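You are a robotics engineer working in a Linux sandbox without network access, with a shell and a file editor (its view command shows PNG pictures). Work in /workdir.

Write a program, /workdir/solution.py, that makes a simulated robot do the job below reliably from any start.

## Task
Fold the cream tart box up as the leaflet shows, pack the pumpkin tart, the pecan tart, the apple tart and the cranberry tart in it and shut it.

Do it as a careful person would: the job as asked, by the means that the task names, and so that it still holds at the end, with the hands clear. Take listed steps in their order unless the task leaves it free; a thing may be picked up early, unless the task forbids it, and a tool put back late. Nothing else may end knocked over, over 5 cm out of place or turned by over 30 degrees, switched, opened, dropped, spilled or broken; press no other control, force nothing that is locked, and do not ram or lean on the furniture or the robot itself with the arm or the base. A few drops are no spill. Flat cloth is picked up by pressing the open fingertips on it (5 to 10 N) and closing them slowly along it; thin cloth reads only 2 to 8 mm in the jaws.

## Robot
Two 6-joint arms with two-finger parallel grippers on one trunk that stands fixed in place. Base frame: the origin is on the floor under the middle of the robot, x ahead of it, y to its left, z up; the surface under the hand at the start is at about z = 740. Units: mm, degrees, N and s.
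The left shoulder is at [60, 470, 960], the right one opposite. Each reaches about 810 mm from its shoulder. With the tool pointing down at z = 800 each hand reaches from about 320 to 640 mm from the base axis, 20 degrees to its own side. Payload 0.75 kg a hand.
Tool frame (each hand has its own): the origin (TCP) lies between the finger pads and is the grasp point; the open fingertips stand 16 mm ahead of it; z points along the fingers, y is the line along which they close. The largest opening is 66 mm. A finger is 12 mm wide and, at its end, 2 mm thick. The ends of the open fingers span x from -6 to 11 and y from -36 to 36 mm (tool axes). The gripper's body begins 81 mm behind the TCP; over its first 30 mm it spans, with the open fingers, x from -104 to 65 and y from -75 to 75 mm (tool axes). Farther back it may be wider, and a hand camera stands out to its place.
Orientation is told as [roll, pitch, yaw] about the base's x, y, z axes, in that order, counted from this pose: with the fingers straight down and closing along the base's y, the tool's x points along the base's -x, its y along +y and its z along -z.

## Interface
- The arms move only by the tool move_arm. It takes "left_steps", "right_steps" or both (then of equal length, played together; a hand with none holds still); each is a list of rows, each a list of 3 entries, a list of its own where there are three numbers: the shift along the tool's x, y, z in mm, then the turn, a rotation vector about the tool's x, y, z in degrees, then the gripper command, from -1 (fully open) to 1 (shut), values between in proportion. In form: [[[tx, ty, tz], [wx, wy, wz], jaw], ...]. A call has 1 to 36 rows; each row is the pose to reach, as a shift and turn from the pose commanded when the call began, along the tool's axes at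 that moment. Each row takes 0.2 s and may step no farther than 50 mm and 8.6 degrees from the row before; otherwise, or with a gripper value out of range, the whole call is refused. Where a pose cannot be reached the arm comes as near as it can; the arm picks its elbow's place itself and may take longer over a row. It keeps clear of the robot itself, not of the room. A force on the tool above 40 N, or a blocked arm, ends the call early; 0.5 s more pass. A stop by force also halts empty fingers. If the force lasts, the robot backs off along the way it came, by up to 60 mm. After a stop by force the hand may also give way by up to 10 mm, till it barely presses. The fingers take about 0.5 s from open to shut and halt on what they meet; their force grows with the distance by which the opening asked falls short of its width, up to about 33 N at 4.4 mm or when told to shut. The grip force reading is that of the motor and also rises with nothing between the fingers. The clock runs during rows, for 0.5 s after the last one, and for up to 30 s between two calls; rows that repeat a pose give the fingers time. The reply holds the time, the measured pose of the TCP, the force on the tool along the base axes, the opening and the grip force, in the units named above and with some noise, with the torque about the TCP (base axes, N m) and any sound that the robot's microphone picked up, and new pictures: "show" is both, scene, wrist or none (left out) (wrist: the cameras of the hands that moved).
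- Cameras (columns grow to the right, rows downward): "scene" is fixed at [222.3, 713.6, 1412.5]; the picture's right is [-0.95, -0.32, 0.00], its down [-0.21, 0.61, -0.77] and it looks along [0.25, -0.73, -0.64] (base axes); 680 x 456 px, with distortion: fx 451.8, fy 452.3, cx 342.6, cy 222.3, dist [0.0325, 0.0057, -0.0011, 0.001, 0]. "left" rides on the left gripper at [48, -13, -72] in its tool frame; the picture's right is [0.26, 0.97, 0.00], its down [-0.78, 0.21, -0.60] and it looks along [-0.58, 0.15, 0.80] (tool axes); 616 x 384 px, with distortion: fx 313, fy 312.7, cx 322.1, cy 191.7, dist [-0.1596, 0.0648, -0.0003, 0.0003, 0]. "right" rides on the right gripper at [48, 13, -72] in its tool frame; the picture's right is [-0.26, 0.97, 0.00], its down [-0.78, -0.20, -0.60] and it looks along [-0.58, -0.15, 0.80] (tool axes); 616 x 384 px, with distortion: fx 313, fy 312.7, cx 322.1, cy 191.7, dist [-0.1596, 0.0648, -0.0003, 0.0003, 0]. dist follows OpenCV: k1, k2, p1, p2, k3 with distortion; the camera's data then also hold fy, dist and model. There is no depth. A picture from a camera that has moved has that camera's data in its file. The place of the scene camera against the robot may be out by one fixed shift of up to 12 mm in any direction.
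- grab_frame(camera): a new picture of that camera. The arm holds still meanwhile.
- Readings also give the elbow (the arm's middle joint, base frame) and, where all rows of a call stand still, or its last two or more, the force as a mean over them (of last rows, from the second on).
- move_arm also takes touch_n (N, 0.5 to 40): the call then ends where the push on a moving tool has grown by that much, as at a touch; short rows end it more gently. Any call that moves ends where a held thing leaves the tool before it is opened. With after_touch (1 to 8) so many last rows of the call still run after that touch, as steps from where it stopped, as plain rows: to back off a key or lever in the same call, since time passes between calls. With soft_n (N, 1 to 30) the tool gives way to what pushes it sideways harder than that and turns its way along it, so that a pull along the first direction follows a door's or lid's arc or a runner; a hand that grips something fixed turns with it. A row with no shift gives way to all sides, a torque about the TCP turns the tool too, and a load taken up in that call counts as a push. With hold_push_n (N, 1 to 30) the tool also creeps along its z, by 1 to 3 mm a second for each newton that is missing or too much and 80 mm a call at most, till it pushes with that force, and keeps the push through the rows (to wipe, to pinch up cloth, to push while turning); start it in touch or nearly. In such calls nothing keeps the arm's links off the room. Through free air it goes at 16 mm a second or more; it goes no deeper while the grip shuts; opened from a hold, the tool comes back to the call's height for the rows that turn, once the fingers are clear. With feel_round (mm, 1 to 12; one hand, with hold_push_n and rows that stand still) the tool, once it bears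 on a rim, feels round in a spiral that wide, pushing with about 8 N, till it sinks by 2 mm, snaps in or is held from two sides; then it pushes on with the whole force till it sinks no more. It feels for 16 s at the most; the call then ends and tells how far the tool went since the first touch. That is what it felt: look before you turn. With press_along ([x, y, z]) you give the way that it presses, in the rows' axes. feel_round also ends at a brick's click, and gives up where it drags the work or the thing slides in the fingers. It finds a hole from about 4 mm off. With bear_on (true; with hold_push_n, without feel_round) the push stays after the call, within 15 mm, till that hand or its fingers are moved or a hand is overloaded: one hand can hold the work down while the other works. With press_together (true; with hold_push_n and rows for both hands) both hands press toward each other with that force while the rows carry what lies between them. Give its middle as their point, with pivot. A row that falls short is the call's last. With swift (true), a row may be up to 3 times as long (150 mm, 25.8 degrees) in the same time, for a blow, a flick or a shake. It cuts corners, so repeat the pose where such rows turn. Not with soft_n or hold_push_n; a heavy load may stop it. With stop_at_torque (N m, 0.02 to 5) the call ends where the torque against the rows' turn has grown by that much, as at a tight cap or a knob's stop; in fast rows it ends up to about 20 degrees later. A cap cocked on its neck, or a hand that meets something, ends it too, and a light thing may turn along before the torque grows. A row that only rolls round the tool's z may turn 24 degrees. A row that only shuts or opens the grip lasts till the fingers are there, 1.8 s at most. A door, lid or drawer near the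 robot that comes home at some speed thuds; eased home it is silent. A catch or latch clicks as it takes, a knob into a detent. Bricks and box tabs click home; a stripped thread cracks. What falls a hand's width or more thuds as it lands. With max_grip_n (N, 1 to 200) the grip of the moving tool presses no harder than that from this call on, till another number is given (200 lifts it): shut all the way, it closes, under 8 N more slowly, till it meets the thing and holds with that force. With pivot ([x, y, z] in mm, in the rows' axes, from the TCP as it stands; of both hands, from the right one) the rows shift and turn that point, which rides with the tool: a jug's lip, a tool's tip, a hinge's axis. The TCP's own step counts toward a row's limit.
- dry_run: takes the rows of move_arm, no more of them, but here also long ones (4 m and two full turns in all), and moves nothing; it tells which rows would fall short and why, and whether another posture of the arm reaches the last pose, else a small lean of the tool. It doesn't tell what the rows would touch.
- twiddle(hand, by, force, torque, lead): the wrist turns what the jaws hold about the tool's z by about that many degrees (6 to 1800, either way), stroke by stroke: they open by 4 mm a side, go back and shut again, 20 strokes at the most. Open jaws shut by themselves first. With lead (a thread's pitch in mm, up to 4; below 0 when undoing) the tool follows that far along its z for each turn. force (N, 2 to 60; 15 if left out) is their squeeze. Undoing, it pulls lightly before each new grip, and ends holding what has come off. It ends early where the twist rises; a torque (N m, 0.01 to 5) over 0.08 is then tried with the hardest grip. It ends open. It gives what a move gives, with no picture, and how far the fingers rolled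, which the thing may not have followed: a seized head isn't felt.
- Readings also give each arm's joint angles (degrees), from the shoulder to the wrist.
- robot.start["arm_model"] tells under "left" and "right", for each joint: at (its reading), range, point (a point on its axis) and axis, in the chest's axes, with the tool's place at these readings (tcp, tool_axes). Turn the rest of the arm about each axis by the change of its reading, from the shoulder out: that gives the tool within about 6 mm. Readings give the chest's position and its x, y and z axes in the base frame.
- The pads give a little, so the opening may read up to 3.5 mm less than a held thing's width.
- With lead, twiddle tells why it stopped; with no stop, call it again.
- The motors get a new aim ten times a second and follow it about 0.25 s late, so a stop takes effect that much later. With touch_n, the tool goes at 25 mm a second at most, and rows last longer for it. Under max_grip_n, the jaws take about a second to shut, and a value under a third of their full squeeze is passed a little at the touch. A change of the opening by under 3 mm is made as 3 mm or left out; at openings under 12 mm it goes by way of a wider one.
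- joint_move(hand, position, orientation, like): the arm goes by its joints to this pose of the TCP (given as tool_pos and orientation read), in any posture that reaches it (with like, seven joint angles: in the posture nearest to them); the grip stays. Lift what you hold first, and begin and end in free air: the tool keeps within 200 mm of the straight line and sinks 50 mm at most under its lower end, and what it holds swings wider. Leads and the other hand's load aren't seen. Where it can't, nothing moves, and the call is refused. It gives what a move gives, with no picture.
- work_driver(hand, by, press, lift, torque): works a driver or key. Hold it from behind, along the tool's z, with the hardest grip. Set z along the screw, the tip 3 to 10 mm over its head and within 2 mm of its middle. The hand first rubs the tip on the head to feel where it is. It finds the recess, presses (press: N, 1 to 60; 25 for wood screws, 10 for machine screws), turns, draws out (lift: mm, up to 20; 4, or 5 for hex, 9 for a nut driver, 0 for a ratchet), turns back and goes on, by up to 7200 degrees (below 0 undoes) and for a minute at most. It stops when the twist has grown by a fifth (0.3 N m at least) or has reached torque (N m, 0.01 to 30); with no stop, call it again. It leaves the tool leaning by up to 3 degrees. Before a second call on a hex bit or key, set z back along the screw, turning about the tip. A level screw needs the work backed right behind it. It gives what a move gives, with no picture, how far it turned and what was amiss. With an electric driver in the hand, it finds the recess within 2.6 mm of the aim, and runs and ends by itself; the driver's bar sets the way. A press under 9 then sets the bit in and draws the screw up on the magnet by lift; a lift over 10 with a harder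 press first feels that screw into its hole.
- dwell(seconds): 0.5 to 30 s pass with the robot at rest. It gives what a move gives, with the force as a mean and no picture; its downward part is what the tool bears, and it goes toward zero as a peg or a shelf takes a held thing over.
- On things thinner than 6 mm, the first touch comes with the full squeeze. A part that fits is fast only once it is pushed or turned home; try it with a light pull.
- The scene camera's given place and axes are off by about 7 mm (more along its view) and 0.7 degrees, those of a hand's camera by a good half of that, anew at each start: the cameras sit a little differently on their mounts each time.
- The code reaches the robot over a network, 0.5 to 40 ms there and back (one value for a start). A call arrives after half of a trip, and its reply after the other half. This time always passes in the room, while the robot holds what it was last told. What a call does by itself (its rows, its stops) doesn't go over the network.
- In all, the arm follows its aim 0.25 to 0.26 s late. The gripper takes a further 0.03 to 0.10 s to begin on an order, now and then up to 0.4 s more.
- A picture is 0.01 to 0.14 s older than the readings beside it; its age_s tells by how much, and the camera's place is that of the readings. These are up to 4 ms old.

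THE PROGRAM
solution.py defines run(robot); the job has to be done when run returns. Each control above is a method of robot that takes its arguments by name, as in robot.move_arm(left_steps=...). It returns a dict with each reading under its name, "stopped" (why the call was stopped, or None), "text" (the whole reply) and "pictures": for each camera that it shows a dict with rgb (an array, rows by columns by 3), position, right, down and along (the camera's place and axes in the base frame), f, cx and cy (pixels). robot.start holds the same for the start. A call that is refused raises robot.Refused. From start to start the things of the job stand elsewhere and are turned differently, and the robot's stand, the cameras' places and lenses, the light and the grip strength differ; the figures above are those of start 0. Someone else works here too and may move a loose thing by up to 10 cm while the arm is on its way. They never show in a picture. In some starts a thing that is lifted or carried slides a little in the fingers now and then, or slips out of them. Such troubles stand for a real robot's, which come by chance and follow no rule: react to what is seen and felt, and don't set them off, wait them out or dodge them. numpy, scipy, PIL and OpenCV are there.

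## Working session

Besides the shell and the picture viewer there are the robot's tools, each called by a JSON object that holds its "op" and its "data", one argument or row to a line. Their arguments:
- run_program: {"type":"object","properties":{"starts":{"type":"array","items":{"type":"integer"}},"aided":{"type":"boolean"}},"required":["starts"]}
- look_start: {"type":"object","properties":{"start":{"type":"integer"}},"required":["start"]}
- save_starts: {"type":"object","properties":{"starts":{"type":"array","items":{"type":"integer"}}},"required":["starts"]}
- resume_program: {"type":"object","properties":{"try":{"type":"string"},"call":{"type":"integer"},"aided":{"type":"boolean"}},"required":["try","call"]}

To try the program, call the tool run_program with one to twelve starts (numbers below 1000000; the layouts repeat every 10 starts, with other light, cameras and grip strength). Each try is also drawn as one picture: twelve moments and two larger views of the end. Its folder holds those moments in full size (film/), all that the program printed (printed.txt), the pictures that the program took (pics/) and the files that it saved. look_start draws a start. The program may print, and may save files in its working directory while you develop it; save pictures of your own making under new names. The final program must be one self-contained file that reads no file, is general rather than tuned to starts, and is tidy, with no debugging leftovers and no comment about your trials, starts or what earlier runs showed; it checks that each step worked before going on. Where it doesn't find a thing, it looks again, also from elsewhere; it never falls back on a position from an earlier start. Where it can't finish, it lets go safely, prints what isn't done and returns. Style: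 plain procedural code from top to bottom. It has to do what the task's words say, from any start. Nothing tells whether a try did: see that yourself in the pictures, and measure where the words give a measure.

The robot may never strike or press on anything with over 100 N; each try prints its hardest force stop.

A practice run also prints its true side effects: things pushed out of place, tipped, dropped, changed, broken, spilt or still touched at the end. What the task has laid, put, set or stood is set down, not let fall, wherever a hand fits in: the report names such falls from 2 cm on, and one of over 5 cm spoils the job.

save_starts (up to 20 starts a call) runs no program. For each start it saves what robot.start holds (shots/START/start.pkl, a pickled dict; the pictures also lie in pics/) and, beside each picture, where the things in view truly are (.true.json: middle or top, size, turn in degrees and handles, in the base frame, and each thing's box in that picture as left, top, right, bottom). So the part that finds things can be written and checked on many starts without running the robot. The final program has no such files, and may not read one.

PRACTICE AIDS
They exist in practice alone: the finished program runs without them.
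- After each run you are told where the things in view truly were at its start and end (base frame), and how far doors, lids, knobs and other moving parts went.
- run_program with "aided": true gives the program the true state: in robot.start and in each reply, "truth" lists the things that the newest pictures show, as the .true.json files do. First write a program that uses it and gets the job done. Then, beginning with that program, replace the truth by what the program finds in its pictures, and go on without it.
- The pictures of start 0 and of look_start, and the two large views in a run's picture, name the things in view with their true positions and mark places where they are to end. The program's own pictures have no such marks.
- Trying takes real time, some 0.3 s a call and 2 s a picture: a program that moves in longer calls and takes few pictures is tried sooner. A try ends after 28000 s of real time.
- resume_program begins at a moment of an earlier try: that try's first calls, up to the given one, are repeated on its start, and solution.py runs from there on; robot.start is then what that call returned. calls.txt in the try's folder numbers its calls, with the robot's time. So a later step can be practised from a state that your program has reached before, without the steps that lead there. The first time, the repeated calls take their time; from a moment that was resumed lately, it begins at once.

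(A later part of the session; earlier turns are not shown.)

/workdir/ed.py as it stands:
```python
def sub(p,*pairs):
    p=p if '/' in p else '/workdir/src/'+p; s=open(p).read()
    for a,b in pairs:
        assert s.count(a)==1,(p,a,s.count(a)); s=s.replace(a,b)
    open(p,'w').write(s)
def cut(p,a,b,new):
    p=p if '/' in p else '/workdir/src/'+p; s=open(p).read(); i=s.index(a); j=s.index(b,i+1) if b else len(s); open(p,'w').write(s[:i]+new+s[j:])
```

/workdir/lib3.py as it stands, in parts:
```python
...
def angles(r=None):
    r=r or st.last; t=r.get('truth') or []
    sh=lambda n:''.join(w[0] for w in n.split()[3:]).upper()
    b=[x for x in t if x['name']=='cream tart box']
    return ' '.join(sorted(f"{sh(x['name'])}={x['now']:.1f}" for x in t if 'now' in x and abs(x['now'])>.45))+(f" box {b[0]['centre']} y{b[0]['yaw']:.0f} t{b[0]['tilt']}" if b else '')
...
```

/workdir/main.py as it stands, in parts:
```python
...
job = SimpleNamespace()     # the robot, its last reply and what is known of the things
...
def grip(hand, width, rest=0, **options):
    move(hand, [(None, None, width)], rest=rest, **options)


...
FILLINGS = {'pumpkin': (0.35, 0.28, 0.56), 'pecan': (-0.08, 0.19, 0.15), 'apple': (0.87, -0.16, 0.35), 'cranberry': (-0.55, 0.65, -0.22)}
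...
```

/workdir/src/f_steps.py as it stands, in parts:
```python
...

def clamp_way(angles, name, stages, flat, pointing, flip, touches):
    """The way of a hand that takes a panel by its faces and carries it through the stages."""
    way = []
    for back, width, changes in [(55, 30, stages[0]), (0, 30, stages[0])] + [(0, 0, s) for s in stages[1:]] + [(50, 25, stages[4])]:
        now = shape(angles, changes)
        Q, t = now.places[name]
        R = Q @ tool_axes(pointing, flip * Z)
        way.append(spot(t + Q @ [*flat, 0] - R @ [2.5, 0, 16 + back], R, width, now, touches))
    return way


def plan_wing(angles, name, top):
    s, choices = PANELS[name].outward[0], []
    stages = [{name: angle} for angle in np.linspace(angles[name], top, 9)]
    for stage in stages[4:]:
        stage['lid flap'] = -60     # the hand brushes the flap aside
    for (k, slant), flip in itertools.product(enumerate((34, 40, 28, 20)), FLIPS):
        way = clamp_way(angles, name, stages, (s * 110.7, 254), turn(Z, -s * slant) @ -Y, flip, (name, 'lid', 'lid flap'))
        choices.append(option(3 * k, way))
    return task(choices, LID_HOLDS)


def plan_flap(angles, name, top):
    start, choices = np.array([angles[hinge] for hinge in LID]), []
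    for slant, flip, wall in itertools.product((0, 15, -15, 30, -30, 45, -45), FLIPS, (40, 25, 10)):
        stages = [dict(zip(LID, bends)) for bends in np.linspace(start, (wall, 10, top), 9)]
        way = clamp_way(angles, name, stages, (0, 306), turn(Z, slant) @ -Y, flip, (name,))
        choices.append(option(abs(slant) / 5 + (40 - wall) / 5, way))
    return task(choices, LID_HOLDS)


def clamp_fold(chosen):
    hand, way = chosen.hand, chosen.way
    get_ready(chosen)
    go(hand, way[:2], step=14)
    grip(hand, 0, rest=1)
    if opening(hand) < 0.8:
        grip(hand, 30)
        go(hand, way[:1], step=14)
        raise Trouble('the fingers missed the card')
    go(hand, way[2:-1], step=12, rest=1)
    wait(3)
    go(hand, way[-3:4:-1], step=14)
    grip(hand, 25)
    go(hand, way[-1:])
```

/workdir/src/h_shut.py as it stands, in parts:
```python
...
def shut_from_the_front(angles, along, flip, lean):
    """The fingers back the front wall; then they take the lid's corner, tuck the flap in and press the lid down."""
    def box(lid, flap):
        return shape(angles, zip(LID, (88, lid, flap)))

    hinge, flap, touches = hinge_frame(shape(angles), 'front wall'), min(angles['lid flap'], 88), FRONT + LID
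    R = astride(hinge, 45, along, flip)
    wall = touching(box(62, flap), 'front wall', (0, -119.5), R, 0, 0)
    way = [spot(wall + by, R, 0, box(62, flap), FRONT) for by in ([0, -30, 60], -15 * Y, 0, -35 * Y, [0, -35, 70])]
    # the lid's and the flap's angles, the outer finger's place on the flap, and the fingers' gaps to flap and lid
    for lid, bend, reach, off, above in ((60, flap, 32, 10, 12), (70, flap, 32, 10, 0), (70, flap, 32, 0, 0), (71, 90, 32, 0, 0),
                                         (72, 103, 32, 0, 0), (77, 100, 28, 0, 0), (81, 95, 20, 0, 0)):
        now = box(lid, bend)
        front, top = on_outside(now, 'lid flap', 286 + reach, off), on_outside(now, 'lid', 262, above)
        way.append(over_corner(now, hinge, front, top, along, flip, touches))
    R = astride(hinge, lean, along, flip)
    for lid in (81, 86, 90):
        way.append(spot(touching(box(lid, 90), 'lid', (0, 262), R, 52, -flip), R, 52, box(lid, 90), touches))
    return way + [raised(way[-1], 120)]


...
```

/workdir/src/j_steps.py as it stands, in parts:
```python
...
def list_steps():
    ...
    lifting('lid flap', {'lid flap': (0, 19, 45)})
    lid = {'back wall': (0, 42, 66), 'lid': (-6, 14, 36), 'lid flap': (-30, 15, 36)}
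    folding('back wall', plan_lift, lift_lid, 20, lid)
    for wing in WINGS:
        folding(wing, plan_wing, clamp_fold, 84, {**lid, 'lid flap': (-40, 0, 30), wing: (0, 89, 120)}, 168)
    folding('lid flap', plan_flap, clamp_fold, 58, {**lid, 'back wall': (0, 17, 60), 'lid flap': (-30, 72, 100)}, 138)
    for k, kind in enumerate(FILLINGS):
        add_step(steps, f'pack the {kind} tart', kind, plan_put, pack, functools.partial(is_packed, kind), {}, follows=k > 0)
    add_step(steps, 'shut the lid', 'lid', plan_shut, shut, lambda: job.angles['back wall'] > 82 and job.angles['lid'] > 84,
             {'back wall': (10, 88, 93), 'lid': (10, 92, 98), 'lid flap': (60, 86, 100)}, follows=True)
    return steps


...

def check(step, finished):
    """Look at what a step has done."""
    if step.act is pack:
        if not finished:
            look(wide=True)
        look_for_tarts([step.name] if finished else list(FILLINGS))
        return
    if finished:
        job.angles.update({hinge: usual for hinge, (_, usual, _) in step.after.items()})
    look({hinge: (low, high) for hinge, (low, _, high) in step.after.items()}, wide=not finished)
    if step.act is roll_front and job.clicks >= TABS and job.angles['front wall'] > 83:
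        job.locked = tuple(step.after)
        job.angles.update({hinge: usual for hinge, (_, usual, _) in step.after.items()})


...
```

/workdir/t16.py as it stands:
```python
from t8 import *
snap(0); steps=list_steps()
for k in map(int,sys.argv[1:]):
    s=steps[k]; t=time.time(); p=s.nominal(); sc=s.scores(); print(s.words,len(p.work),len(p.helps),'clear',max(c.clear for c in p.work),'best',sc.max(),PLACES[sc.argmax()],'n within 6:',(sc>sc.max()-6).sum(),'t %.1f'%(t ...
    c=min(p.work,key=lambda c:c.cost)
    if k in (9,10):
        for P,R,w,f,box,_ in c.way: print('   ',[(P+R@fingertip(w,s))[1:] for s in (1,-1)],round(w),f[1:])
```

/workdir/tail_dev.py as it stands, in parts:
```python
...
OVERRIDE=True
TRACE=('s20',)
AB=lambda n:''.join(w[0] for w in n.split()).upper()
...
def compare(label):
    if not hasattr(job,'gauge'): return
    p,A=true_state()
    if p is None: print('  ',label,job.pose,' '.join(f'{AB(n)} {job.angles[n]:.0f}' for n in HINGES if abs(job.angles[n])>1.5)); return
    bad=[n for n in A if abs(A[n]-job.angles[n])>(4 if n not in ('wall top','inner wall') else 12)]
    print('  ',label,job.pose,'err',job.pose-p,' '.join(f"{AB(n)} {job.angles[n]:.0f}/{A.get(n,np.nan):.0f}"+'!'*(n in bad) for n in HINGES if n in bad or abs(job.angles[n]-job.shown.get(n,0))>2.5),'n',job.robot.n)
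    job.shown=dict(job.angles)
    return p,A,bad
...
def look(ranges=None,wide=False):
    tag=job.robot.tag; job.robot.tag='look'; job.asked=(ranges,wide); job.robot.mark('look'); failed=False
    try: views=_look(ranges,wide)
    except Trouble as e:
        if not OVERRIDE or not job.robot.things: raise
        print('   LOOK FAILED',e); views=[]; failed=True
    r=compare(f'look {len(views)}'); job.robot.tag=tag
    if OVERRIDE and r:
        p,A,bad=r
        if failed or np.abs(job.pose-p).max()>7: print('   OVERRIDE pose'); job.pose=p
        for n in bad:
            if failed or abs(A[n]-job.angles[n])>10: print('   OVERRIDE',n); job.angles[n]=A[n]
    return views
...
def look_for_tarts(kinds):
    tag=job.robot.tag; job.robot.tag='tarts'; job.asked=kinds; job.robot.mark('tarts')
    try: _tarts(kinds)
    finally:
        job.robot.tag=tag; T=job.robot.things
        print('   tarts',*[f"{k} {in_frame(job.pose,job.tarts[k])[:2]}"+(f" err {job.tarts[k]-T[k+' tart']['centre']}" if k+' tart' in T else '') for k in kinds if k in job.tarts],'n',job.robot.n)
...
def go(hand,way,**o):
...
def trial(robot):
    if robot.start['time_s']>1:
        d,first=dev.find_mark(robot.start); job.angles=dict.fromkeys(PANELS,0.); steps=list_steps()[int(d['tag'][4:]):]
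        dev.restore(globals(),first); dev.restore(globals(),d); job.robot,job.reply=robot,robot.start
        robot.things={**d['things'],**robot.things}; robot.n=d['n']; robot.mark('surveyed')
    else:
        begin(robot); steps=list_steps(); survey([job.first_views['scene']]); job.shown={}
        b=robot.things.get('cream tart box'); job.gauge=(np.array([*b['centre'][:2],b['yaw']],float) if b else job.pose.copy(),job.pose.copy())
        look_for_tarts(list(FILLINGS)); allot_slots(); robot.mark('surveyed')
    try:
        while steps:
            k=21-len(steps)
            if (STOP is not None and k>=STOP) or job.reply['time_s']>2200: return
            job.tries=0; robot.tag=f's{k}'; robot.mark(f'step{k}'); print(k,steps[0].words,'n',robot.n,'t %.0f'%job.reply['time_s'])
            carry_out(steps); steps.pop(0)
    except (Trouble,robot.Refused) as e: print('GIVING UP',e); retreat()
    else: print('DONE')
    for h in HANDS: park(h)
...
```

View /workdir/v/a.png

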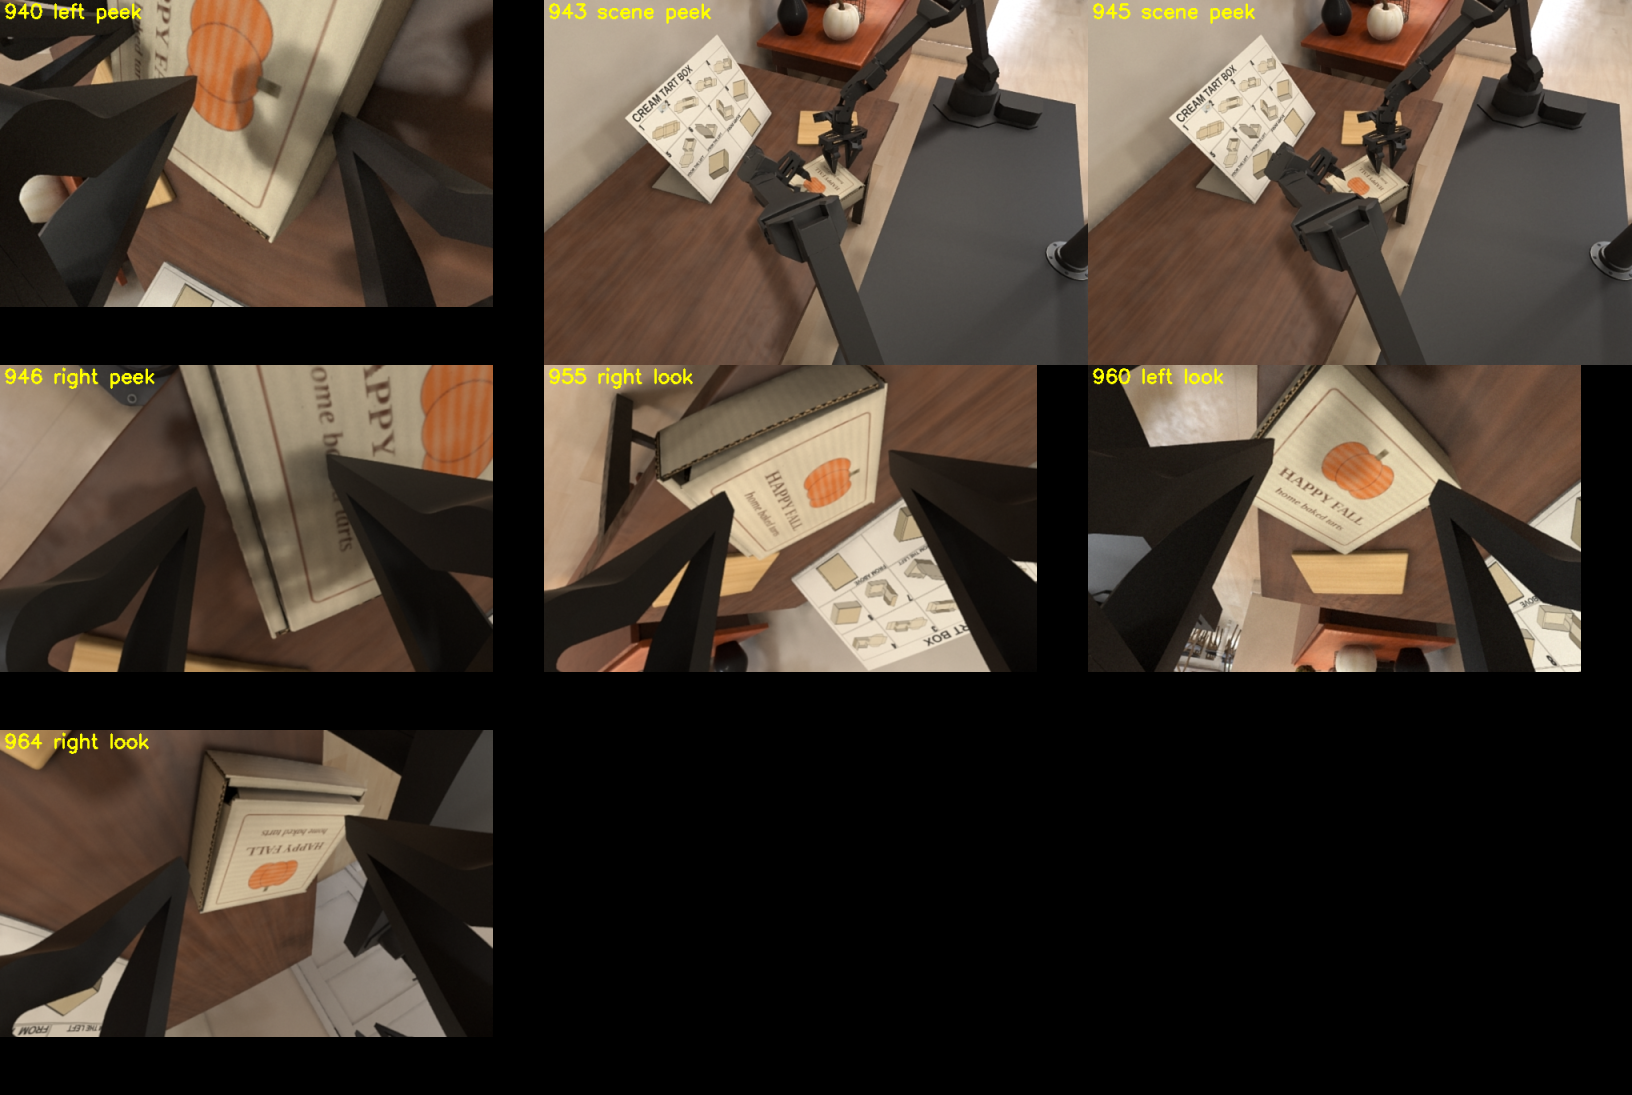

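```bash
cd /workdir && cat > v/e1.py <<'EOF'
from ed import sub,cut
sub('h_shut.py',("for lid in (81, 86, 90):","for lid in (81, 87, 94):"))
sub('f_steps.py',("def clamp_way(angles, name, stages, flat, pointing, flip, touches):","def clamp_way(angles, name, stages, flat, pointing, flip, gape, touches):"),
 ("[(55, 30, stages[0]), (0, 30, stages[0])]","[(55, gape, stages[0]), (0, gape, stages[0])]"),
 ("@ -Y, flip, (name, 'lid', 'lid flap'))","@ -Y, flip, 30, (name, 'lid', 'lid flap'))"),
 ("@ -Y, flip, (name,))","@ -Y, flip, 50, (name,))"),
 ("        grip(hand, 30)\n        go(hand, way[:1], step=14)","        grip(hand, way[0][2])\n        go(hand, way[:1], step=14)"))
cut('j_steps.py','def check(step','    if step.act is roll_front','''def check(step, finished):
    """Look at what a step has done."""
    ranges = {hinge: (low, high) for hinge, (low, _, high) in step.after.items()}
    before, usual = dict(job.angles), {**job.angles, **{hinge: a[1] for hinge, a in step.after.items()}}
    try:
        job.angles = usual if finished else before
        look(ranges, wide=not finished)
    except Trouble:
        job.angles = before if finished else usual
        look(ranges, wide=True)
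    if step.act is pack:
        look_for_tarts([step.name] if finished else list(FILLINGS))
''')
sub('j_steps.py',("        job.angles.update({hinge: usual for hinge, (_, usual, _) in step.after.items()})\n","        job.angles.update({hinge: usual[hinge] for hinge in job.locked})\n"),
 ("lambda: job.angles['back wall'] > 82 and job.angles['lid'] > 84,","lambda: job.angles['back wall'] + job.angles['lid'] > 174,"))
sub('/workdir/tail_dev.py',("TRACE=('s20',)","TRACE=()"),(">2200",">2500"),
("""        if not OVERRIDE or not job.robot.things: raise
""","""        job.fails=getattr(job,'fails',0)+1
        if not OVERRIDE or not job.robot.things or (job.fails==1 and sys._getframe(1).f_code.co_name=='check'): print('   look failed'); job.robot.tag=tag; raise
"""),("    r=compare(f'look {len(views)}')","    job.fails=0; r=compare(f'look {len(views)}')"),
("    else: print('DONE')","    else: print('DONE clicks',job.clicks)"))
EOF
python v/e1.py && ./go.sh && python t16.py 13 15 20 && sed -n '/^def check/,/^def carry_out/p' src/j_steps.py; cat s.sh
```

```text
fold the left lid wing 7 278 clear 18.0 best 8.199999988079071 [ 380. -100.   18.] n within 6: 374 t 1.4
fold the lid flap 18 278 clear 13.617968144115945 best 1.4659114500851231 [380. -25. -18.] n within 6: 282 t 1.7
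shut the lid 28 12 clear 18.0 best 14.47831678390503 [500. -75.  18.] n within 6: 107 t 1.2
def check(step, finished):
    """Look at what a step has done."""
    ranges = {hinge: (low, high) for hinge, (low, _, high) in step.after.items()}
    before, usual = dict(job.angles), {**job.angles, **{hinge: a[1] for hinge, a in step.after.items()}}
    try:
        job.angles = usual if finished else before
        look(ranges, wide=not finished)
    except Trouble:
        job.angles = before if finished else usual
        look(ranges, wide=True)
    if step.act is pack:
        look_for_tarts([step.name] if finished else list(FILLINGS))
    if step.act is roll_front and job.clicks >= TABS and job.angles['front wall'] > 83:
        job.locked = tuple(step.after)
        job.angles.update({hinge: usual[hinge] for hinge in job.locked})


def carry_out(steps):
#!/bin/bash
# s.sh run from_step : compact log
for r in /workdir/runs/$1*; do echo "== $(basename $r)"; awk -v f=${2:-0} '/^[0-9]+ /{k=$1; line=$0; if(k>=f) print; next} (k>=f && !/^   hand|OVERRIDE/) || /Trying|GIVING|FAILED|Trace|Error|Backing/{ if(k<f && line){print line; line=""}; print}' $r/out.txt | cut -c1-${3:-150}; done
```

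{"op": "run_program", "data": {
  "starts": [20,21,22,23,24,25,26,27,28,29],
  "aided": true
}}

```text
start 20: the program ran to its end; ended at 869 s after 499 calls; force stops 0; side effects: none; picture: runs/084_start20/film.png
truly, at the start (base frame, mm): cream tart box middle [425.0, 19.0, 741.0], turned 13.0 degrees; pumpkin tart middle [360.0, -273.0, 762.0], turned -77.0 degrees; cream tart box inside top [424.0, 21.0, 743.0], turned 13.0 degrees; pecan tart middle [379.0, -356.0, 762.0], turned -37.0 degrees; apple tart middle [454.0, -252.0, 762.0], turned 3.0 degrees; cranberry tart middle [472.0, -335.0, 762.0], turned 43.0 degrees; serving board middle [416.0, -304.0, 746.0], turned -77.0 degrees; cream tart box left side middle [321.0, -5.0, 741.0], turned to 0.0 degrees (shut 90.0, open 0.0); cream tart box left back ear middle [296.0, 99.0, 741.0], turned to 0.0 degrees (shut 90.0, open 0.0); cream tart box left front ear middle [345.0, -110.0, 741.0], turned to -0.0 degrees (shut 90.0, open 0.0); cream tart box back wall middle [400.0, 124.0, 741.0], turned to -0.0 degrees (shut 90.0, open 0.0); cream tart box front wall middle [449.0, -85.0, 741.0], turned to -0.0 degrees (shut 90.0, open 0.0); cream tart box wall top middle [456.0, -113.0, 741.0], turned to -0.0 degrees (shut 90.0, open 0.0); cream tart box left lid wing middle [282.0, 204.0, 741.0], turned to 0.0 degrees (shut 90.0, open 0.0); cream tart box inner wall middle [463.0, -141.0, 741.0], turned to -0.0 degrees (shut 90.0, open 0.0); cream tart box right side middle [529.0, 44.0, 741.0], turned to -0.0 degrees (shut 90.0, open 0.0)
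truly, at the end (base frame, mm): cream tart box middle [369.0, 129.0, 742.0], turned -16.0 degrees; pumpkin tart middle [360.0, -273.0, 762.0], turned -77.0 degrees; cream tart box inside top [370.0, 131.0, 743.0], turned -16.0 degrees; pecan tart middle [379.0, -356.0, 762.0], turned -37.0 degrees; apple tart middle [454.0, -252.0, 762.0], turned 3.0 degrees; cranberry tart middle [472.0, -335.0, 762.0], turned 43.0 degrees; cream tart box left back ear middle [337.0, 221.0, 771.0], turned to 89.5 degrees (shut 90.0, open 0.0); cream tart box left lid wing middle [337.0, 361.0, 742.0], turned to 0.0 degrees (shut 90.0, open 0.0); serving board middle [416.0, -304.0, 746.0], turned -77.0 degrees; cream tart box lid middle [428.0, 330.0, 742.0], turned to -0.0 degrees (shut 90.0, open 0.0); cream tart box back wall middle [400.0, 232.0, 742.0], turned to 0.0 degrees (shut 90.0, open 0.0); cream tart box left side middle [288.0, 154.0, 767.0], turned to 81.6 degrees (shut 90.0, open 0.0); cream tart box right back ear middle [445.0, 188.0, 770.0], turned to 91.2 degrees (shut 90.0, open 0.0); cream tart box lid flap middle [456.0, 424.0, 741.0], turned to 0.0 degrees (shut 90.0, open 0.0); cream tart box right lid wing middle [522.0, 306.0, 742.0], turned to 0.1 degrees (shut 90.0, open 0.0); cream tart box left front ear middle [293.0, 70.0, 771.0], turned to 89.2 degrees (shut 90.0, open 0.0)
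truly, parts that move: cream tart box left side turns from 90 (shut) to 0 (open) degrees: 0 at the start, 0 to 158.7 on the way, 81.6 at the end; cream tart box left back ear turns from 90 (shut) to 0 (open) degrees: 0 at the start, -71.3 to 156.5 on the way, 89.5 at the end; cream tart box left front ear turns from 90 (shut) to 0 (open) degrees: -0 at the start, -71.3 to 156.8 on the way, 89.2 at the end; cream tart box back wall turns from 90 (shut) to 0 (open) degrees: -0 at the start, -0.3 to 0.1 on the way, 0 at the end; cream tart box front wall turns from 90 (shut) to 0 (open) degrees: -0 at the start, -0.5 to 49.1 on the way, 49.1 at the end; cream tart box wall top turns from 90 (shut) to 0 (open) degrees: -0 at the start, -0 to 30.8 on the way, 18.6 at the end; cream tart box left lid wing turns from 90 (shut) to 0 (open) degrees: 0 at the start, 0 to 0 on the way, 0 at the end; cream tart box inner wall turns from 90 (shut) to 0 (open) degrees: -0 at the start, -0 to 21.7 on the way, 7.4 at the end

start 21: the program ran to its end; ended at 1326 s after 820 calls; force stops 0; side effects: none; picture: runs/084_start21/film.png
truly, at the start (base frame, mm): cream tart box middle [472.0, 46.0, 741.0], turned -2.0 degrees; pumpkin tart middle [427.0, -244.0, 762.0], turned -94.0 degrees; cream tart box inside top [472.0, 47.0, 743.0], turned -2.0 degrees; pecan tart middle [422.0, -330.0, 762.0], turned -54.0 degrees; apple tart middle [523.0, -250.0, 762.0], turned -14.0 degrees; cranberry tart middle [517.0, -336.0, 762.0], turned 26.0 degrees; serving board middle [472.0, -290.0, 746.0], turned -94.0 degrees; cream tart box left side middle [364.0, 50.0, 741.0], turned to -0.0 degrees (shut 90.0, open 0.0); cream tart box left front ear middle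 [361.0, -58.0, 741.0], turned to -0.0 degrees (shut 90.0, open 0.0); cream tart box left back ear middle [369.0, 156.0, 741.0], turned to 0.0 degrees (shut 90.0, open 0.0); cream tart box front wall middle [467.0, -62.0, 741.0], turned to -0.0 degrees (shut 90.0, open 0.0); cream tart box inner wall middle [465.0, -119.0, 741.0], turned to -0.0 degrees (shut 90.0, open 0.0); cream tart box wall top middle [466.0, -91.0, 741.0], turned to -0.0 degrees (shut 90.0, open 0.0); cream tart box back wall middle [476.0, 153.0, 741.0], turned to -0.0 degrees (shut 90.0, open 0.0); cream tart box left lid wing middle [383.0, 262.0, 741.0], turned to 0.0 degrees (shut 90.0, open 0.0); cream tart box right side middle [579.0, 41.0, 741.0], turned to -0.0 degrees (shut 90.0, open 0.0)
truly, at the end (base frame, mm): cream tart box middle [377.0, -25.0, 741.0], turned -17.0 degrees; pumpkin tart middle [427.0, -244.0, 762.0], turned -94.0 degrees; cream tart box inside top [378.0, -23.0, 743.0], turned -17.0 degrees; pecan tart middle [422.0, -330.0, 762.0], turned -54.0 degrees; apple tart middle [523.0, -250.0, 762.0], turned -14.0 degrees; cranberry tart middle [517.0, -336.0, 762.0], turned 26.0 degrees; cream tart box lid flap middle [452.0, 218.0, 867.0], turned to 62.0 degrees (shut 90.0, open 0.0); cream tart box left lid wing middle [356.0, 175.0, 823.0], turned to 85.5 degrees (shut 90.0, open 0.0); cream tart box lid middle [434.0, 159.0, 804.0], turned to 9.1 degrees (shut 90.0, open 0.0); serving board middle [472.0, -290.0, 746.0], turned -94.0 degrees; cream tart box wall top middle [354.0, -100.0, 793.0], turned to 87.7 degrees (shut 90.0, open 0.0); cream tart box front wall middle [353.0, -103.0, 767.0], turned to 89.4 degrees (shut 90.0, open 0.0); cream tart box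 right lid wing middle [505.0, 129.0, 823.0], turned to 90.5 degrees (shut 90.0, open 0.0); cream tart box inner wall middle [355.0, -96.0, 768.0], turned to 91.5 degrees (shut 90.0, open 0.0); cream tart box left back ear middle [349.0, 65.0, 767.0], turned to 91.7 degrees (shut 90.0, open 0.0); cream tart box back wall middle [408.0, 76.0, 752.0], turned to 24.1 degrees (shut 90.0, open 0.0)
truly, parts that move: cream tart box left side turns from 90 (shut) to 0 (open) degrees: -0 at the start, -0 to 159 on the way, 89.2 at the end; cream tart box left front ear turns from 90 (shut) to 0 (open) degrees: -0 at the start, -72.4 to 158 on the way, 89.6 at the end; cream tart box left back ear turns from 90 (shut) to 0 (open) degrees: 0 at the start, -72.4 to 160.7 on the way, 91.7 at the end; cream tart box front wall turns from 90 (shut) to 0 (open) degrees: -0 at the start, -0.9 to 90.5 on the way, 89.4 at the end; cream tart box inner wall turns from 90 (shut) to 0 (open) degrees: -0 at the start, -0 to 117.1 on the way, 91.5 at the end; cream tart box wall top turns from 90 (shut) to 0 (open) degrees: -0 at the start, -0 to 107.3 on the way, 87.7 at the end; cream tart box back wall turns from 90 (shut) to 0 (open) degrees: -0 at the start, -1.7 to 90.5 on the way, 24.1 at the end; cream tart box left lid wing turns from 90 (shut) to 0 (open) degrees: 0 at the start, 0 to 158 on the way, 85.5 at the end

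start 22: the program ran to its end; ended at 795 s after 470 calls; force stops 0; side effects: none; picture: runs/084_start22/film.png
truly, at the start (base frame, mm): cream tart box middle [482.0, 13.0, 741.0], turned 14.0 degrees; pumpkin tart middle [403.0, -270.0, 762.0], turned -68.0 degrees; cream tart box inside top [482.0, 15.0, 743.0], turned 14.0 degrees; pecan tart middle [436.0, -350.0, 762.0], turned -28.0 degrees; apple tart middle [492.0, -234.0, 762.0], turned 12.0 degrees; cranberry tart middle [524.0, -313.0, 762.0], turned 52.0 degrees; cream tart box left back ear middle [352.0, 90.0, 741.0], turned to 0.0 degrees (shut 90.0, open 0.0); cream tart box left side middle [379.0, -13.0, 741.0], turned to -0.0 degrees (shut 90.0, open 0.0); cream tart box back wall middle [456.0, 117.0, 741.0], turned to -0.0 degrees (shut 90.0, open 0.0); cream tart box left lid wing middle [336.0, 195.0, 741.0], turned to 0.0 degrees (shut 90.0, open 0.0); cream tart box left front ear middle [405.0, -118.0, 741.0], turned to -0.0 degrees (shut 90.0, open 0.0); serving board middle [464.0, -292.0, 746.0], turned -68.0 degrees; cream tart box lid middle [430.0, 216.0, 741.0], turned to 0.0 degrees (shut 90.0, open 0.0); cream tart box front wall middle [509.0, -91.0, 741.0], turned to -0.0 degrees (shut 90.0, open 0.0); cream tart box wall top middle [516.0, -119.0, 741.0], turned to -0.0 degrees (shut 90.0, open 0.0); cream tart box right back ear middle [559.0, 143.0, 741.0], turned to 0.0 degrees (shut 90.0, open 0.0)
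truly, at the end (base frame, mm): cream tart box middle [396.0, 138.0, 742.0], turned -18.0 degrees; pumpkin tart middle [403.0, -270.0, 762.0], turned -68.0 degrees; cream tart box inside top [396.0, 140.0, 743.0], turned -18.0 degrees; pecan tart middle [436.0, -350.0, 762.0], turned -28.0 degrees; apple tart middle [492.0, -234.0, 762.0], turned 12.0 degrees; cranberry tart middle [524.0, -313.0, 762.0], turned 52.0 degrees; cream tart box left back ear middle [365.0, 230.0, 771.0], turned to 89.0 degrees (shut 90.0, open 0.0); cream tart box left lid wing middle [367.0, 370.0, 742.0], turned to 0.0 degrees (shut 90.0, open 0.0); cream tart box lid middle [459.0, 338.0, 741.0], turned to -0.0 degrees (shut 90.0, open 0.0); cream tart box left side middle [314.0, 164.0, 767.0], turned to 80.6 degrees (shut 90.0, open 0.0); serving board middle [464.0, -292.0, 746.0], turned -68.0 degrees; cream tart box back wall middle [428.0, 240.0, 741.0], turned to -0.0 degrees (shut 90.0, open 0.0); cream tart box right back ear middle [474.0, 196.0, 771.0], turned to 89.1 degrees (shut 90.0, open 0.0); cream tart box lid flap middle [488.0, 431.0, 742.0], turned to 0.0 degrees (shut 90.0, open 0.0); cream tart box right lid wing middle [552.0, 312.0, 742.0], turned to 0.0 degrees (shut 90.0, open 0.0); cream tart box left front ear middle [318.0, 81.0, 771.0], turned to 89.8 degrees (shut 90.0, open 0.0)
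truly, parts that move: cream tart box left back ear turns from 90 (shut) to 0 (open) degrees: 0 at the start, -72.8 to 156 on the way, 89 at the end; cream tart box left side turns from 90 (shut) to 0 (open) degrees: -0 at the start, -0 to 159.1 on the way, 80.6 at the end; cream tart box back wall turns from 90 (shut) to 0 (open) degrees: -0 at the start, -0.1 to 0.1 on the way, -0 at the end; cream tart box left lid wing turns from 90 (shut) to 0 (open) degrees: 0 at the start, 0 to 0 on the way, 0 at the end; cream tart box left front ear turns from 90 (shut) to 0 (open) degrees: -0 at the start, -72.9 to 156.7 on the way, 89.8 at the end; cream tart box lid turns from 90 (shut) to 0 (open) degrees: 0 at the start, -0.1 to 0 on the way, -0 at the end; cream tart box front wall turns from 90 (shut) to 0 (open) degrees: -0 at the start, -0.1 to 66 on the way, 49.4 at the end; cream tart box wall top turns from 90 (shut) to 0 (open) degrees: -0 at the start, -0 to 30.7 on the way, 15 at the end

start 23: the program ran to its end; ended at 226 s after 158 calls; force stops 0; side effects: none; picture: runs/084_start23/film.png
truly, at the start (base frame, mm): cream tart box middle [424.0, 103.0, 741.0], turned 24.0 degrees; pumpkin tart middle [367.0, -231.0, 762.0], turned -102.0 degrees; cream tart box inside top [423.0, 105.0, 743.0], turned 24.0 degrees; pecan tart middle [349.0, -315.0, 762.0], turned -62.0 degrees; apple tart middle [461.0, -252.0, 762.0], turned -22.0 degrees; cranberry tart middle [443.0, -336.0, 762.0], turned 18.0 degrees; cream tart box left side middle [326.0, 59.0, 741.0], turned to -0.0 degrees (shut 90.0, open 0.0); cream tart box left back ear middle [282.0, 156.0, 741.0], turned to 0.0 degrees (shut 90.0, open 0.0); cream tart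 box left front ear middle [371.0, -39.0, 741.0], turned to -0.0 degrees (shut 90.0, open 0.0); cream tart box back wall middle [379.0, 201.0, 741.0], turned to -0.0 degrees (shut 90.0, open 0.0); cream tart box front wall middle [468.0, 5.0, 741.0], turned to -0.0 degrees (shut 90.0, open 0.0); serving board middle [405.0, -283.0, 746.0], turned -102.0 degrees; cream tart box wall top middle [480.0, -21.0, 741.0], turned to -0.0 degrees (shut 90.0, open 0.0); cream tart box right side middle [521.0, 148.0, 741.0], turned to -0.0 degrees (shut 90.0, open 0.0); cream tart box inner wall middle [492.0, -47.0, 741.0], turned to -0.0 degrees (shut 90.0, open 0.0); cream tart box left lid wing middle [248.0, 256.0, 741.0], turned to 0.0 degrees (shut 90.0, open 0.0)
truly, at the end (base frame, mm): cream tart box middle [413.0, 93.0, 742.0], turned 23.0 degrees; pumpkin tart middle [367.0, -231.0, 762.0], turned -102.0 degrees; cream tart box inside top [412.0, 95.0, 743.0], turned 23.0 degrees; pecan tart middle [349.0, -315.0, 762.0], turned -62.0 degrees; apple tart middle [461.0, -252.0, 762.0], turned -22.0 degrees; cranberry tart middle [443.0, -336.0, 762.0], turned 18.0 degrees; cream tart box lid flap middle [294.0, 376.0, 742.0], turned to 0.0 degrees (shut 90.0, open 0.0); cream tart box lid middle [332.0, 286.0, 741.0], turned to 0.0 degrees (shut 90.0, open 0.0); serving board middle [405.0, -283.0, 746.0], turned -102.0 degrees; cream tart box right lid wing middle [420.0, 326.0, 742.0], turned to 0.0 degrees (shut 90.0, open 0.0); cream tart box left lid wing middle [242.0, 252.0, 742.0], turned to 0.0 degrees (shut 90.0, open 0.0); cream tart box back wall middle [371.0, 192.0, 742.0], turned to -0.0 degrees (shut 90.0, open 0.0); cream tart box right back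 ear middle [470.0, 233.0, 742.0], turned to 0.0 degrees (shut 90.0, open 0.0); cream tart box left back ear middle [273.0, 150.0, 742.0], turned to 0.1 degrees (shut 90.0, open 0.0); cream tart box right side middle [512.0, 134.0, 742.0], turned to 0.0 degrees (shut 90.0, open 0.0); cream tart box left side middle [314.0, 52.0, 742.0], turned to 0.1 degrees (shut 90.0, open 0.0)
truly, parts that move: cream tart box left side turns from 90 (shut) to 0 (open) degrees: -0 at the start, -0 to 0.3 on the way, 0.1 at the end; cream tart box left back ear turns from 90 (shut) to 0 (open) degrees: 0 at the start, 0 to 0.1 on the way, 0.1 at the end; cream tart box left front ear turns from 90 (shut) to 0 (open) degrees: -0 at the start, -0 to 0.1 on the way, 0.1 at the end; cream tart box back wall turns from 90 (shut) to 0 (open) degrees: -0 at the start, -0 to -0 on the way, -0 at the end; cream tart box front wall turns from 90 (shut) to 0 (open) degrees: -0 at the start, -0 to 0.1 on the way, 0.1 at the end; cream tart box wall top turns from 90 (shut) to 0 (open) degrees: -0 at the start, -0 to -0 on the way, -0 at the end; cream tart box right side turns from 90 (shut) to 0 (open) degrees: -0 at the start, -0 to -0 on the way, 0 at the end; cream tart box inner wall turns from 90 (shut) to 0 (open) degrees: -0 at the start, -0 to -0 on the way, -0 at the end

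start 24: the program ran to its end; ended at 1327 s after 837 calls; force stops 0; side effects: none; picture: runs/084_start24/film.png
truly, at the start (base frame, mm): cream tart box middle [465.0, 39.0, 741.0], turned 0.0 degrees; pumpkin tart middle [363.0, -298.0, 762.0], turned -77.0 degrees; cream tart box inside top [465.0, 40.0, 743.0], turned 0.0 degrees; pecan tart middle [382.0, -382.0, 762.0], turned -37.0 degrees; apple tart middle [457.0, -277.0, 762.0], turned 3.0 degrees; cranberry tart middle [476.0, -361.0, 762.0], turned 43.0 degrees; cream tart box left front ear middle [357.0, -68.0, 741.0], turned to -0.0 degrees (shut 90.0, open 0.0); cream tart box left side middle [357.0, 40.0, 741.0], turned to -0.0 degrees (shut 90.0, open 0.0); cream tart box front wall middle [464.0, -69.0, 741.0], turned to -0.0 degrees (shut 90.0, open 0.0); cream tart box left back ear middle [358.0, 146.0, 741.0], turned to 0.0 degrees (shut 90.0, open 0.0); cream tart box wall top middle [463.0, -97.0, 741.0], turned to -0.0 degrees (shut 90.0, open 0.0); cream tart box inner wall middle [463.0, -126.0, 741.0], turned to -0.0 degrees (shut 90.0, open 0.0); cream tart box back wall middle [465.0, 146.0, 741.0], turned to -0.0 degrees (shut 90.0, open 0.0); serving board middle [420.0, -329.0, 746.0], turned -77.0 degrees; cream tart box right front ear middle [571.0, -70.0, 741.0], turned to -0.0 degrees (shut 90.0, open 0.0); cream tart box left lid wing middle [370.0, 252.0, 741.0], turned to 0.0 degrees (shut 90.0, open 0.0)
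truly, at the end (base frame, mm): cream tart box middle [462.0, -100.0, 741.0], turned 30.0 degrees; pumpkin tart middle [501.0, -112.0, 753.0], turned -78.0 degrees; cream tart box inside top [461.0, -98.0, 743.0], turned 30.0 degrees; pecan tart middle [450.0, -138.0, 753.0], turned -37.0 degrees; apple tart middle [457.0, -277.0, 762.0], turned 3.0 degrees; cranberry tart middle [476.0, -361.0, 762.0], turned 43.0 degrees; cream tart box lid flap middle [334.0, 120.0, 867.0], turned to 62.1 degrees (shut 90.0, open 0.0); serving board middle [420.0, -329.0, 746.0], turned -77.0 degrees; cream tart box left front ear middle [456.0, -194.0, 767.0], turned to 89.6 degrees (shut 90.0, open 0.0); cream tart box left side middle [391.0, -141.0, 767.0], turned to 89.5 degrees (shut 90.0, open 0.0); cream tart box wall top middle [501.0, -168.0, 793.0], turned to 87.9 degrees (shut 90.0, open 0.0); cream tart box right lid wing middle [438.0, 99.0, 822.0], turned to 84.3 degrees (shut 90.0, open 0.0); cream tart box front wall middle [503.0, -171.0, 767.0], turned to 89.4 degrees (shut 90.0, open 0.0); cream tart box inner wall middle [499.0, -164.0, 768.0], turned to 91.3 degrees (shut 90.0, open 0.0); cream tart box lid middle [365.0, 67.0, 804.0], turned to 11.0 degrees (shut 90.0, open 0.0); cream tart box left back ear middle [377.0, -59.0, 767.0], turned to 90.5 degrees (shut 90.0, open 0.0)
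truly, parts that move: cream tart box left front ear turns from 90 (shut) to 0 (open) degrees: -0 at the start, -72.7 to 159.4 on the way, 89.6 at the end; cream tart box left side turns from 90 (shut) to 0 (open) degrees: -0 at the start, -0 to 159.1 on the way, 89.5 at the end; cream tart box front wall turns from 90 (shut) to 0 (open) degrees: -0 at the start, -0.5 to 90.5 on the way, 89.4 at the end; cream tart box left back ear turns from 90 (shut) to 0 (open) degrees: 0 at the start, -72.6 to 158.5 on the way, 90.5 at the end; cream tart box wall top turns from 90 (shut) to 0 (open) degrees: -0 at the start, -0 to 105.2 on the way, 87.9 at the end; cream tart box inner wall turns from 90 (shut) to 0 (open) degrees: -0 at the start, -0 to 112.3 on the way, 91.3 at the end; cream tart box back wall turns from 90 (shut) to 0 (open) degrees: -0 at the start, -0.8 to 90.5 on the way, 22.7 at the end; cream tart box right front ear turns from 90 (shut) to 0 (open) degrees: -0 at the start, -73 to 150.1 on the way, 89.6 at the end

start 25: the program ran to its end; ended at 1618 s after 1001 calls; force stops 0; side effects: none; picture: runs/084_start25/film.png
truly, at the start (base frame, mm): cream tart box middle [314.0, 139.0, 741.0], turned 15.0 degrees; pumpkin tart middle [510.0, -91.0, 762.0], turned -43.0 degrees; cream tart box inside top [314.0, 140.0, 743.0], turned 15.0 degrees; pecan tart middle [573.0, -149.0, 762.0], turned -3.0 degrees; apple tart middle [575.0, -20.0, 762.0], turned 37.0 degrees; cranberry tart middle [638.0, -78.0, 762.0], turned 77.0 degrees; cream tart box right side middle [417.0, 167.0, 741.0], turned to -0.0 degrees (shut 90.0, open 0.0); cream tart box back wall middle [286.0, 242.0, 741.0], turned to -0.0 degrees (shut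 90.0, open 0.0); cream tart box front wall middle [342.0, 35.0, 741.0], turned to -0.0 degrees (shut 90.0, open 0.0); cream tart box left side middle [211.0, 110.0, 741.0], turned to -0.0 degrees (shut 90.0, open 0.0); cream tart box wall top middle [350.0, 7.0, 741.0], turned to -0.0 degrees (shut 90.0, open 0.0); cream tart box right back ear middle [389.0, 270.0, 741.0], turned to 0.0 degrees (shut 90.0, open 0.0); cream tart box right front ear middle [446.0, 63.0, 741.0], turned to -0.0 degrees (shut 90.0, open 0.0); cream tart box left back ear middle [183.0, 213.0, 741.0], turned to 0.0 degrees (shut 90.0, open 0.0); cream tart box left front ear middle [239.0, 7.0, 741.0], turned to -0.0 degrees (shut 90.0, open 0.0); cream tart box inner wall middle [358.0, -20.0, 741.0], turned to 0.0 degrees (shut 90.0, open 0.0)
truly, at the end (base frame, mm): cream tart box middle [355.0, 20.0, 741.0], turned 5.0 degrees; pumpkin tart middle [510.0, -91.0, 762.0], turned -43.0 degrees; cream tart box inside top [355.0, 22.0, 743.0], turned 5.0 degrees; pecan tart middle [573.0, -149.0, 762.0], turned -3.0 degrees; apple tart middle [575.0, -20.0, 762.0], turned 37.0 degrees; cranberry tart middle [638.0, -78.0, 762.0], turned 77.0 degrees; cream tart box lid flap middle [332.0, 271.0, 871.0], turned to 61.6 degrees (shut 90.0, open 0.0); cream tart box lid middle [338.0, 210.0, 807.0], turned to 9.2 degrees (shut 90.0, open 0.0); cream tart box right lid wing middle [416.0, 209.0, 825.0], turned to 86.1 degrees (shut 90.0, open 0.0); cream tart box left lid wing middle [259.0, 195.0, 825.0], turned to 83.7 degrees (shut 90.0, open 0.0); box leaflet middle [606.0, 402.0, 873.0], turned -57.0 degrees; cream tart box back wall middle [345.0, 124.0, 752.0], turned to 25.2 degrees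 (shut 90.0, open 0.0); cream tart box right back ear middle [401.0, 103.0, 767.0], turned to 90.3 degrees (shut 90.0, open 0.0); cream tart box left back ear middle [295.0, 93.0, 767.0], turned to 91.0 degrees (shut 90.0, open 0.0); cream tart box wall top middle [362.0, -58.0, 793.0], turned to 88.2 degrees (shut 90.0, open 0.0); cream tart box front wall middle [363.0, -61.0, 767.0], turned to 89.4 degrees (shut 90.0, open 0.0)
truly, parts that move: cream tart box right side turns from 90 (shut) to 0 (open) degrees: -0 at the start, -0 to 159.3 on the way, 90 at the end; cream tart box back wall turns from 90 (shut) to 0 (open) degrees: -0 at the start, -1 to 90.5 on the way, 25.2 at the end; cream tart box front wall turns from 90 (shut) to 0 (open) degrees: -0 at the start, -0.1 to 90.5 on the way, 89.4 at the end; cream tart box left side turns from 90 (shut) to 0 (open) degrees: -0 at the start, -0 to 151.5 on the way, 89.7 at the end; cream tart box wall top turns from 90 (shut) to 0 (open) degrees: -0 at the start, -0 to 97.5 on the way, 88.2 at the end; cream tart box right back ear turns from 90 (shut) to 0 (open) degrees: 0 at the start, -73.4 to 158.6 on the way, 90.3 at the end; cream tart box right front ear turns from 90 (shut) to 0 (open) degrees: -0 at the start, -73.5 to 151.8 on the way, 89.6 at the end; cream tart box left back ear turns from 90 (shut) to 0 (open) degrees: 0 at the start, -46.8 to 159.7 on the way, 91 at the end

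start 26: the program ran to its end; ended at 1424 s after 890 calls; force stops 0; side effects: none; picture: runs/084_start26/film.png
truly, at the start (base frame, mm): cream tart box middle [419.0, 138.0, 741.0], turned 62.0 degrees; pumpkin tart middle [526.0, -133.0, 762.0], turned -38.0 degrees; cream tart box inside top [418.0, 139.0, 743.0], turned 62.0 degrees; pecan tart middle [594.0, -185.0, 762.0], turned 2.0 degrees; apple tart middle [585.0, -57.0, 762.0], turned 42.0 degrees; cranberry tart middle [653.0, -109.0, 762.0], turned 82.0 degrees; cream tart box back wall middle [325.0, 188.0, 741.0], turned to -0.0 degrees (shut 90.0, open 0.0); cream tart box left back ear middle [275.0, 94.0, 741.0], turned to 0.0 degrees (shut 90.0, open 0.0); cream tart box left side middle [369.0, 43.0, 741.0], turned to -0.0 degrees (shut 90.0, open 0.0); cream tart box lid middle [234.0, 236.0, 741.0], turned to 0.0 degrees (shut 90.0, open 0.0); cream tart box left lid wing middle [186.0, 152.0, 741.0], turned to 0.0 degrees (shut 90.0, open 0.0); cream tart box right back ear middle [375.0, 283.0, 741.0], turned to 0.0 degrees (shut 90.0, open 0.0); cream tart box right side middle [470.0, 233.0, 741.0], turned to -0.0 degrees (shut 90.0, open 0.0); cream tart box front wall middle [514.0, 88.0, 741.0], turned to -0.0 degrees (shut 90.0, open 0.0); cream tart box left front ear middle [464.0, -7.0, 741.0], turned to -0.0 degrees (shut 90.0, open 0.0); cream tart box right lid wing middle [277.0, 323.0, 741.0], turned to 0.0 degrees (shut 90.0, open 0.0)
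truly, at the end (base frame, mm): cream tart box middle [381.0, 0.0, 741.0], turned 19.0 degrees; pumpkin tart middle [526.0, -133.0, 762.0], turned -38.0 degrees; cream tart box inside top [380.0, 1.0, 743.0], turned 19.0 degrees; pecan tart middle [594.0, -185.0, 762.0], turned 2.0 degrees; apple tart middle [585.0, -57.0, 762.0], turned 42.0 degrees; cranberry tart middle [653.0, -109.0, 762.0], turned 82.0 degrees; cream tart box lid flap middle [298.0, 239.0, 869.0], turned to 62.3 degrees (shut 90.0, open 0.0); cream tart box right lid wing middle [396.0, 199.0, 824.0], turned to 84.0 degrees (shut 90.0, open 0.0); cream tart box lid middle [319.0, 181.0, 806.0], turned to 7.6 degrees (shut 90.0, open 0.0); cream tart box left lid wing middle [249.0, 148.0, 824.0], turned to 91.8 degrees (shut 90.0, open 0.0); box leaflet middle [607.0, 453.0, 873.0], turned -49.0 degrees; cream tart box wall top middle [406.0, -75.0, 793.0], turned to 90.0 degrees (shut 90.0, open 0.0); cream tart box back wall middle [347.0, 99.0, 753.0], turned to 25.8 degrees (shut 90.0, open 0.0); cream tart box right back ear middle [405.0, 91.0, 767.0], turned to 89.8 degrees (shut 90.0, open 0.0); cream tart box front wall middle [407.0, -78.0, 767.0], turned to 89.4 degrees (shut 90.0, open 0.0); cream tart box inner wall middle [405.0, -71.0, 767.0], turned to 89.2 degrees (shut 90.0, open 0.0)
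truly, parts that move: cream tart box back wall turns from 90 (shut) to 0 (open) degrees: -0 at the start, -1.7 to 90.5 on the way, 25.8 at the end; cream tart box left back ear turns from 90 (shut) to 0 (open) degrees: 0 at the start, -70.9 to 155 on the way, 88.6 at the end; cream tart box left side turns from 90 (shut) to 0 (open) degrees: -0 at the start, -0 to 158.5 on the way, 89.7 at the end; cream tart box lid turns from 90 (shut) to 0 (open) degrees: 0 at the start, -0.7 to 32 on the way, 7.6 at the end; cream tart box left lid wing turns from 90 (shut) to 0 (open) degrees: 0 at the start, 0 to 158 on the way, 91.8 at the end; cream tart box right back ear turns from 90 (shut) to 0 (open) degrees: 0 at the start, -74.3 to 157 on the way, 89.8 at the end; cream tart box right side turns from 90 (shut) to 0 (open) degrees: -0 at the start, -0 to 159.6 on the way, 90.5 at the end; cream tart box front wall turns from 90 (shut) to 0 (open) degrees: -0 at the start, -0.2 to 90.5 on the way, 89.4 at the end

start 27: the program ran to its end; ended at 1539 s after 943 calls; force stops 0; side effects: none; picture: runs/084_start27/film.png
truly, at the start (base frame, mm): cream tart box middle [403.0, 24.0, 741.0], turned -10.0 degrees; pumpkin tart middle [439.0, -222.0, 762.0], turned -102.0 degrees; cream tart box inside top [404.0, 25.0, 743.0], turned -10.0 degrees; pecan tart middle [421.0, -306.0, 762.0], turned -62.0 degrees; apple tart middle [533.0, -242.0, 762.0], turned -22.0 degrees; cranberry tart middle [515.0, -326.0, 762.0], turned 18.0 degrees; serving board middle [477.0, -274.0, 746.0], turned -102.0 degrees; cream tart box left side middle [298.0, 42.0, 741.0], turned to -0.0 degrees (shut 90.0, open 0.0); cream tart box inner wall middle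 [376.0, -139.0, 741.0], turned to -0.0 degrees (shut 90.0, open 0.0); cream tart box left front ear middle [280.0, -64.0, 741.0], turned to -0.0 degrees (shut 90.0, open 0.0); cream tart box left back ear middle [316.0, 147.0, 741.0], turned to 0.0 degrees (shut 90.0, open 0.0); cream tart box wall top middle [380.0, -110.0, 741.0], turned to -0.0 degrees (shut 90.0, open 0.0); cream tart box front wall middle [385.0, -82.0, 741.0], turned to -0.0 degrees (shut 90.0, open 0.0); cream tart box back wall middle [421.0, 130.0, 741.0], turned to -0.0 degrees (shut 90.0, open 0.0); cream tart box right front ear middle [491.0, -100.0, 741.0], turned to -0.0 degrees (shut 90.0, open 0.0); cream tart box left lid wing middle [344.0, 250.0, 741.0], turned to 0.0 degrees (shut 90.0, open 0.0)
truly, at the end (base frame, mm): cream tart box middle [387.0, -43.0, 741.0], turned -15.0 degrees; pumpkin tart middle [408.0, -80.0, 753.0], turned -99.0 degrees; cream tart box inside top [387.0, -42.0, 743.0], turned -15.0 degrees; pecan tart middle [349.0, -63.0, 753.0], turned -39.0 degrees; apple tart middle [423.0, -30.0, 753.0], turned -10.0 degrees; cranberry tart middle [361.0, -12.0, 753.0], turned 19.0 degrees; cream tart box lid flap middle [434.0, 132.0, 926.0], turned to 66.9 degrees (shut 90.0, open 0.0); cream tart box left lid wing middle [347.0, 113.0, 856.0], turned to 85.3 degrees (shut 90.0, open 0.0); cream tart box lid middle [427.0, 108.0, 843.0], turned to 16.1 degrees (shut 90.0, open 0.0); cream tart box wall top middle [366.0, -119.0, 793.0], turned to 84.1 degrees (shut 90.0, open 0.0); serving board middle [477.0, -274.0, 746.0], turned -102.0 degrees; cream tart box front wall middle [365.0, -122.0, 767.0], turned to 89.5 degrees (shut 90.0, open 0.0); cream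 tart box inner wall middle [367.0, -115.0, 768.0], turned to 95.1 degrees (shut 90.0, open 0.0); cream tart box right lid wing middle [499.0, 73.0, 856.0], turned to 84.3 degrees (shut 90.0, open 0.0); cream tart box left back ear middle [355.0, 46.0, 767.0], turned to 89.8 degrees (shut 90.0, open 0.0); cream tart box back wall middle [412.0, 53.0, 759.0], turned to 44.0 degrees (shut 90.0, open 0.0)
truly, parts that move: cream tart box left side turns from 90 (shut) to 0 (open) degrees: -0 at the start, -0 to 159.2 on the way, 89.1 at the end; cream tart box inner wall turns from 90 (shut) to 0 (open) degrees: -0 at the start, -0 to 111.4 on the way, 95.1 at the end; cream tart box left front ear turns from 90 (shut) to 0 (open) degrees: -0 at the start, -73 to 157.3 on the way, 89.6 at the end; cream tart box left back ear turns from 90 (shut) to 0 (open) degrees: 0 at the start, -73 to 156.5 on the way, 89.8 at the end; cream tart box wall top turns from 90 (shut) to 0 (open) degrees: -0 at the start, -0 to 110.4 on the way, 84.1 at the end; cream tart box front wall turns from 90 (shut) to 0 (open) degrees: -0 at the start, -0.8 to 90.5 on the way, 89.5 at the end; cream tart box back wall turns from 90 (shut) to 0 (open) degrees: -0 at the start, -0.4 to 90.6 on the way, 44 at the end; cream tart box right front ear turns from 90 (shut) to 0 (open) degrees: -0 at the start, -74.2 to 151.9 on the way, 89.6 at the end

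start 28: the program ran to its end; ended at 992 s after 600 calls; force stops 0; side effects: none; picture: runs/084_start28/film.png
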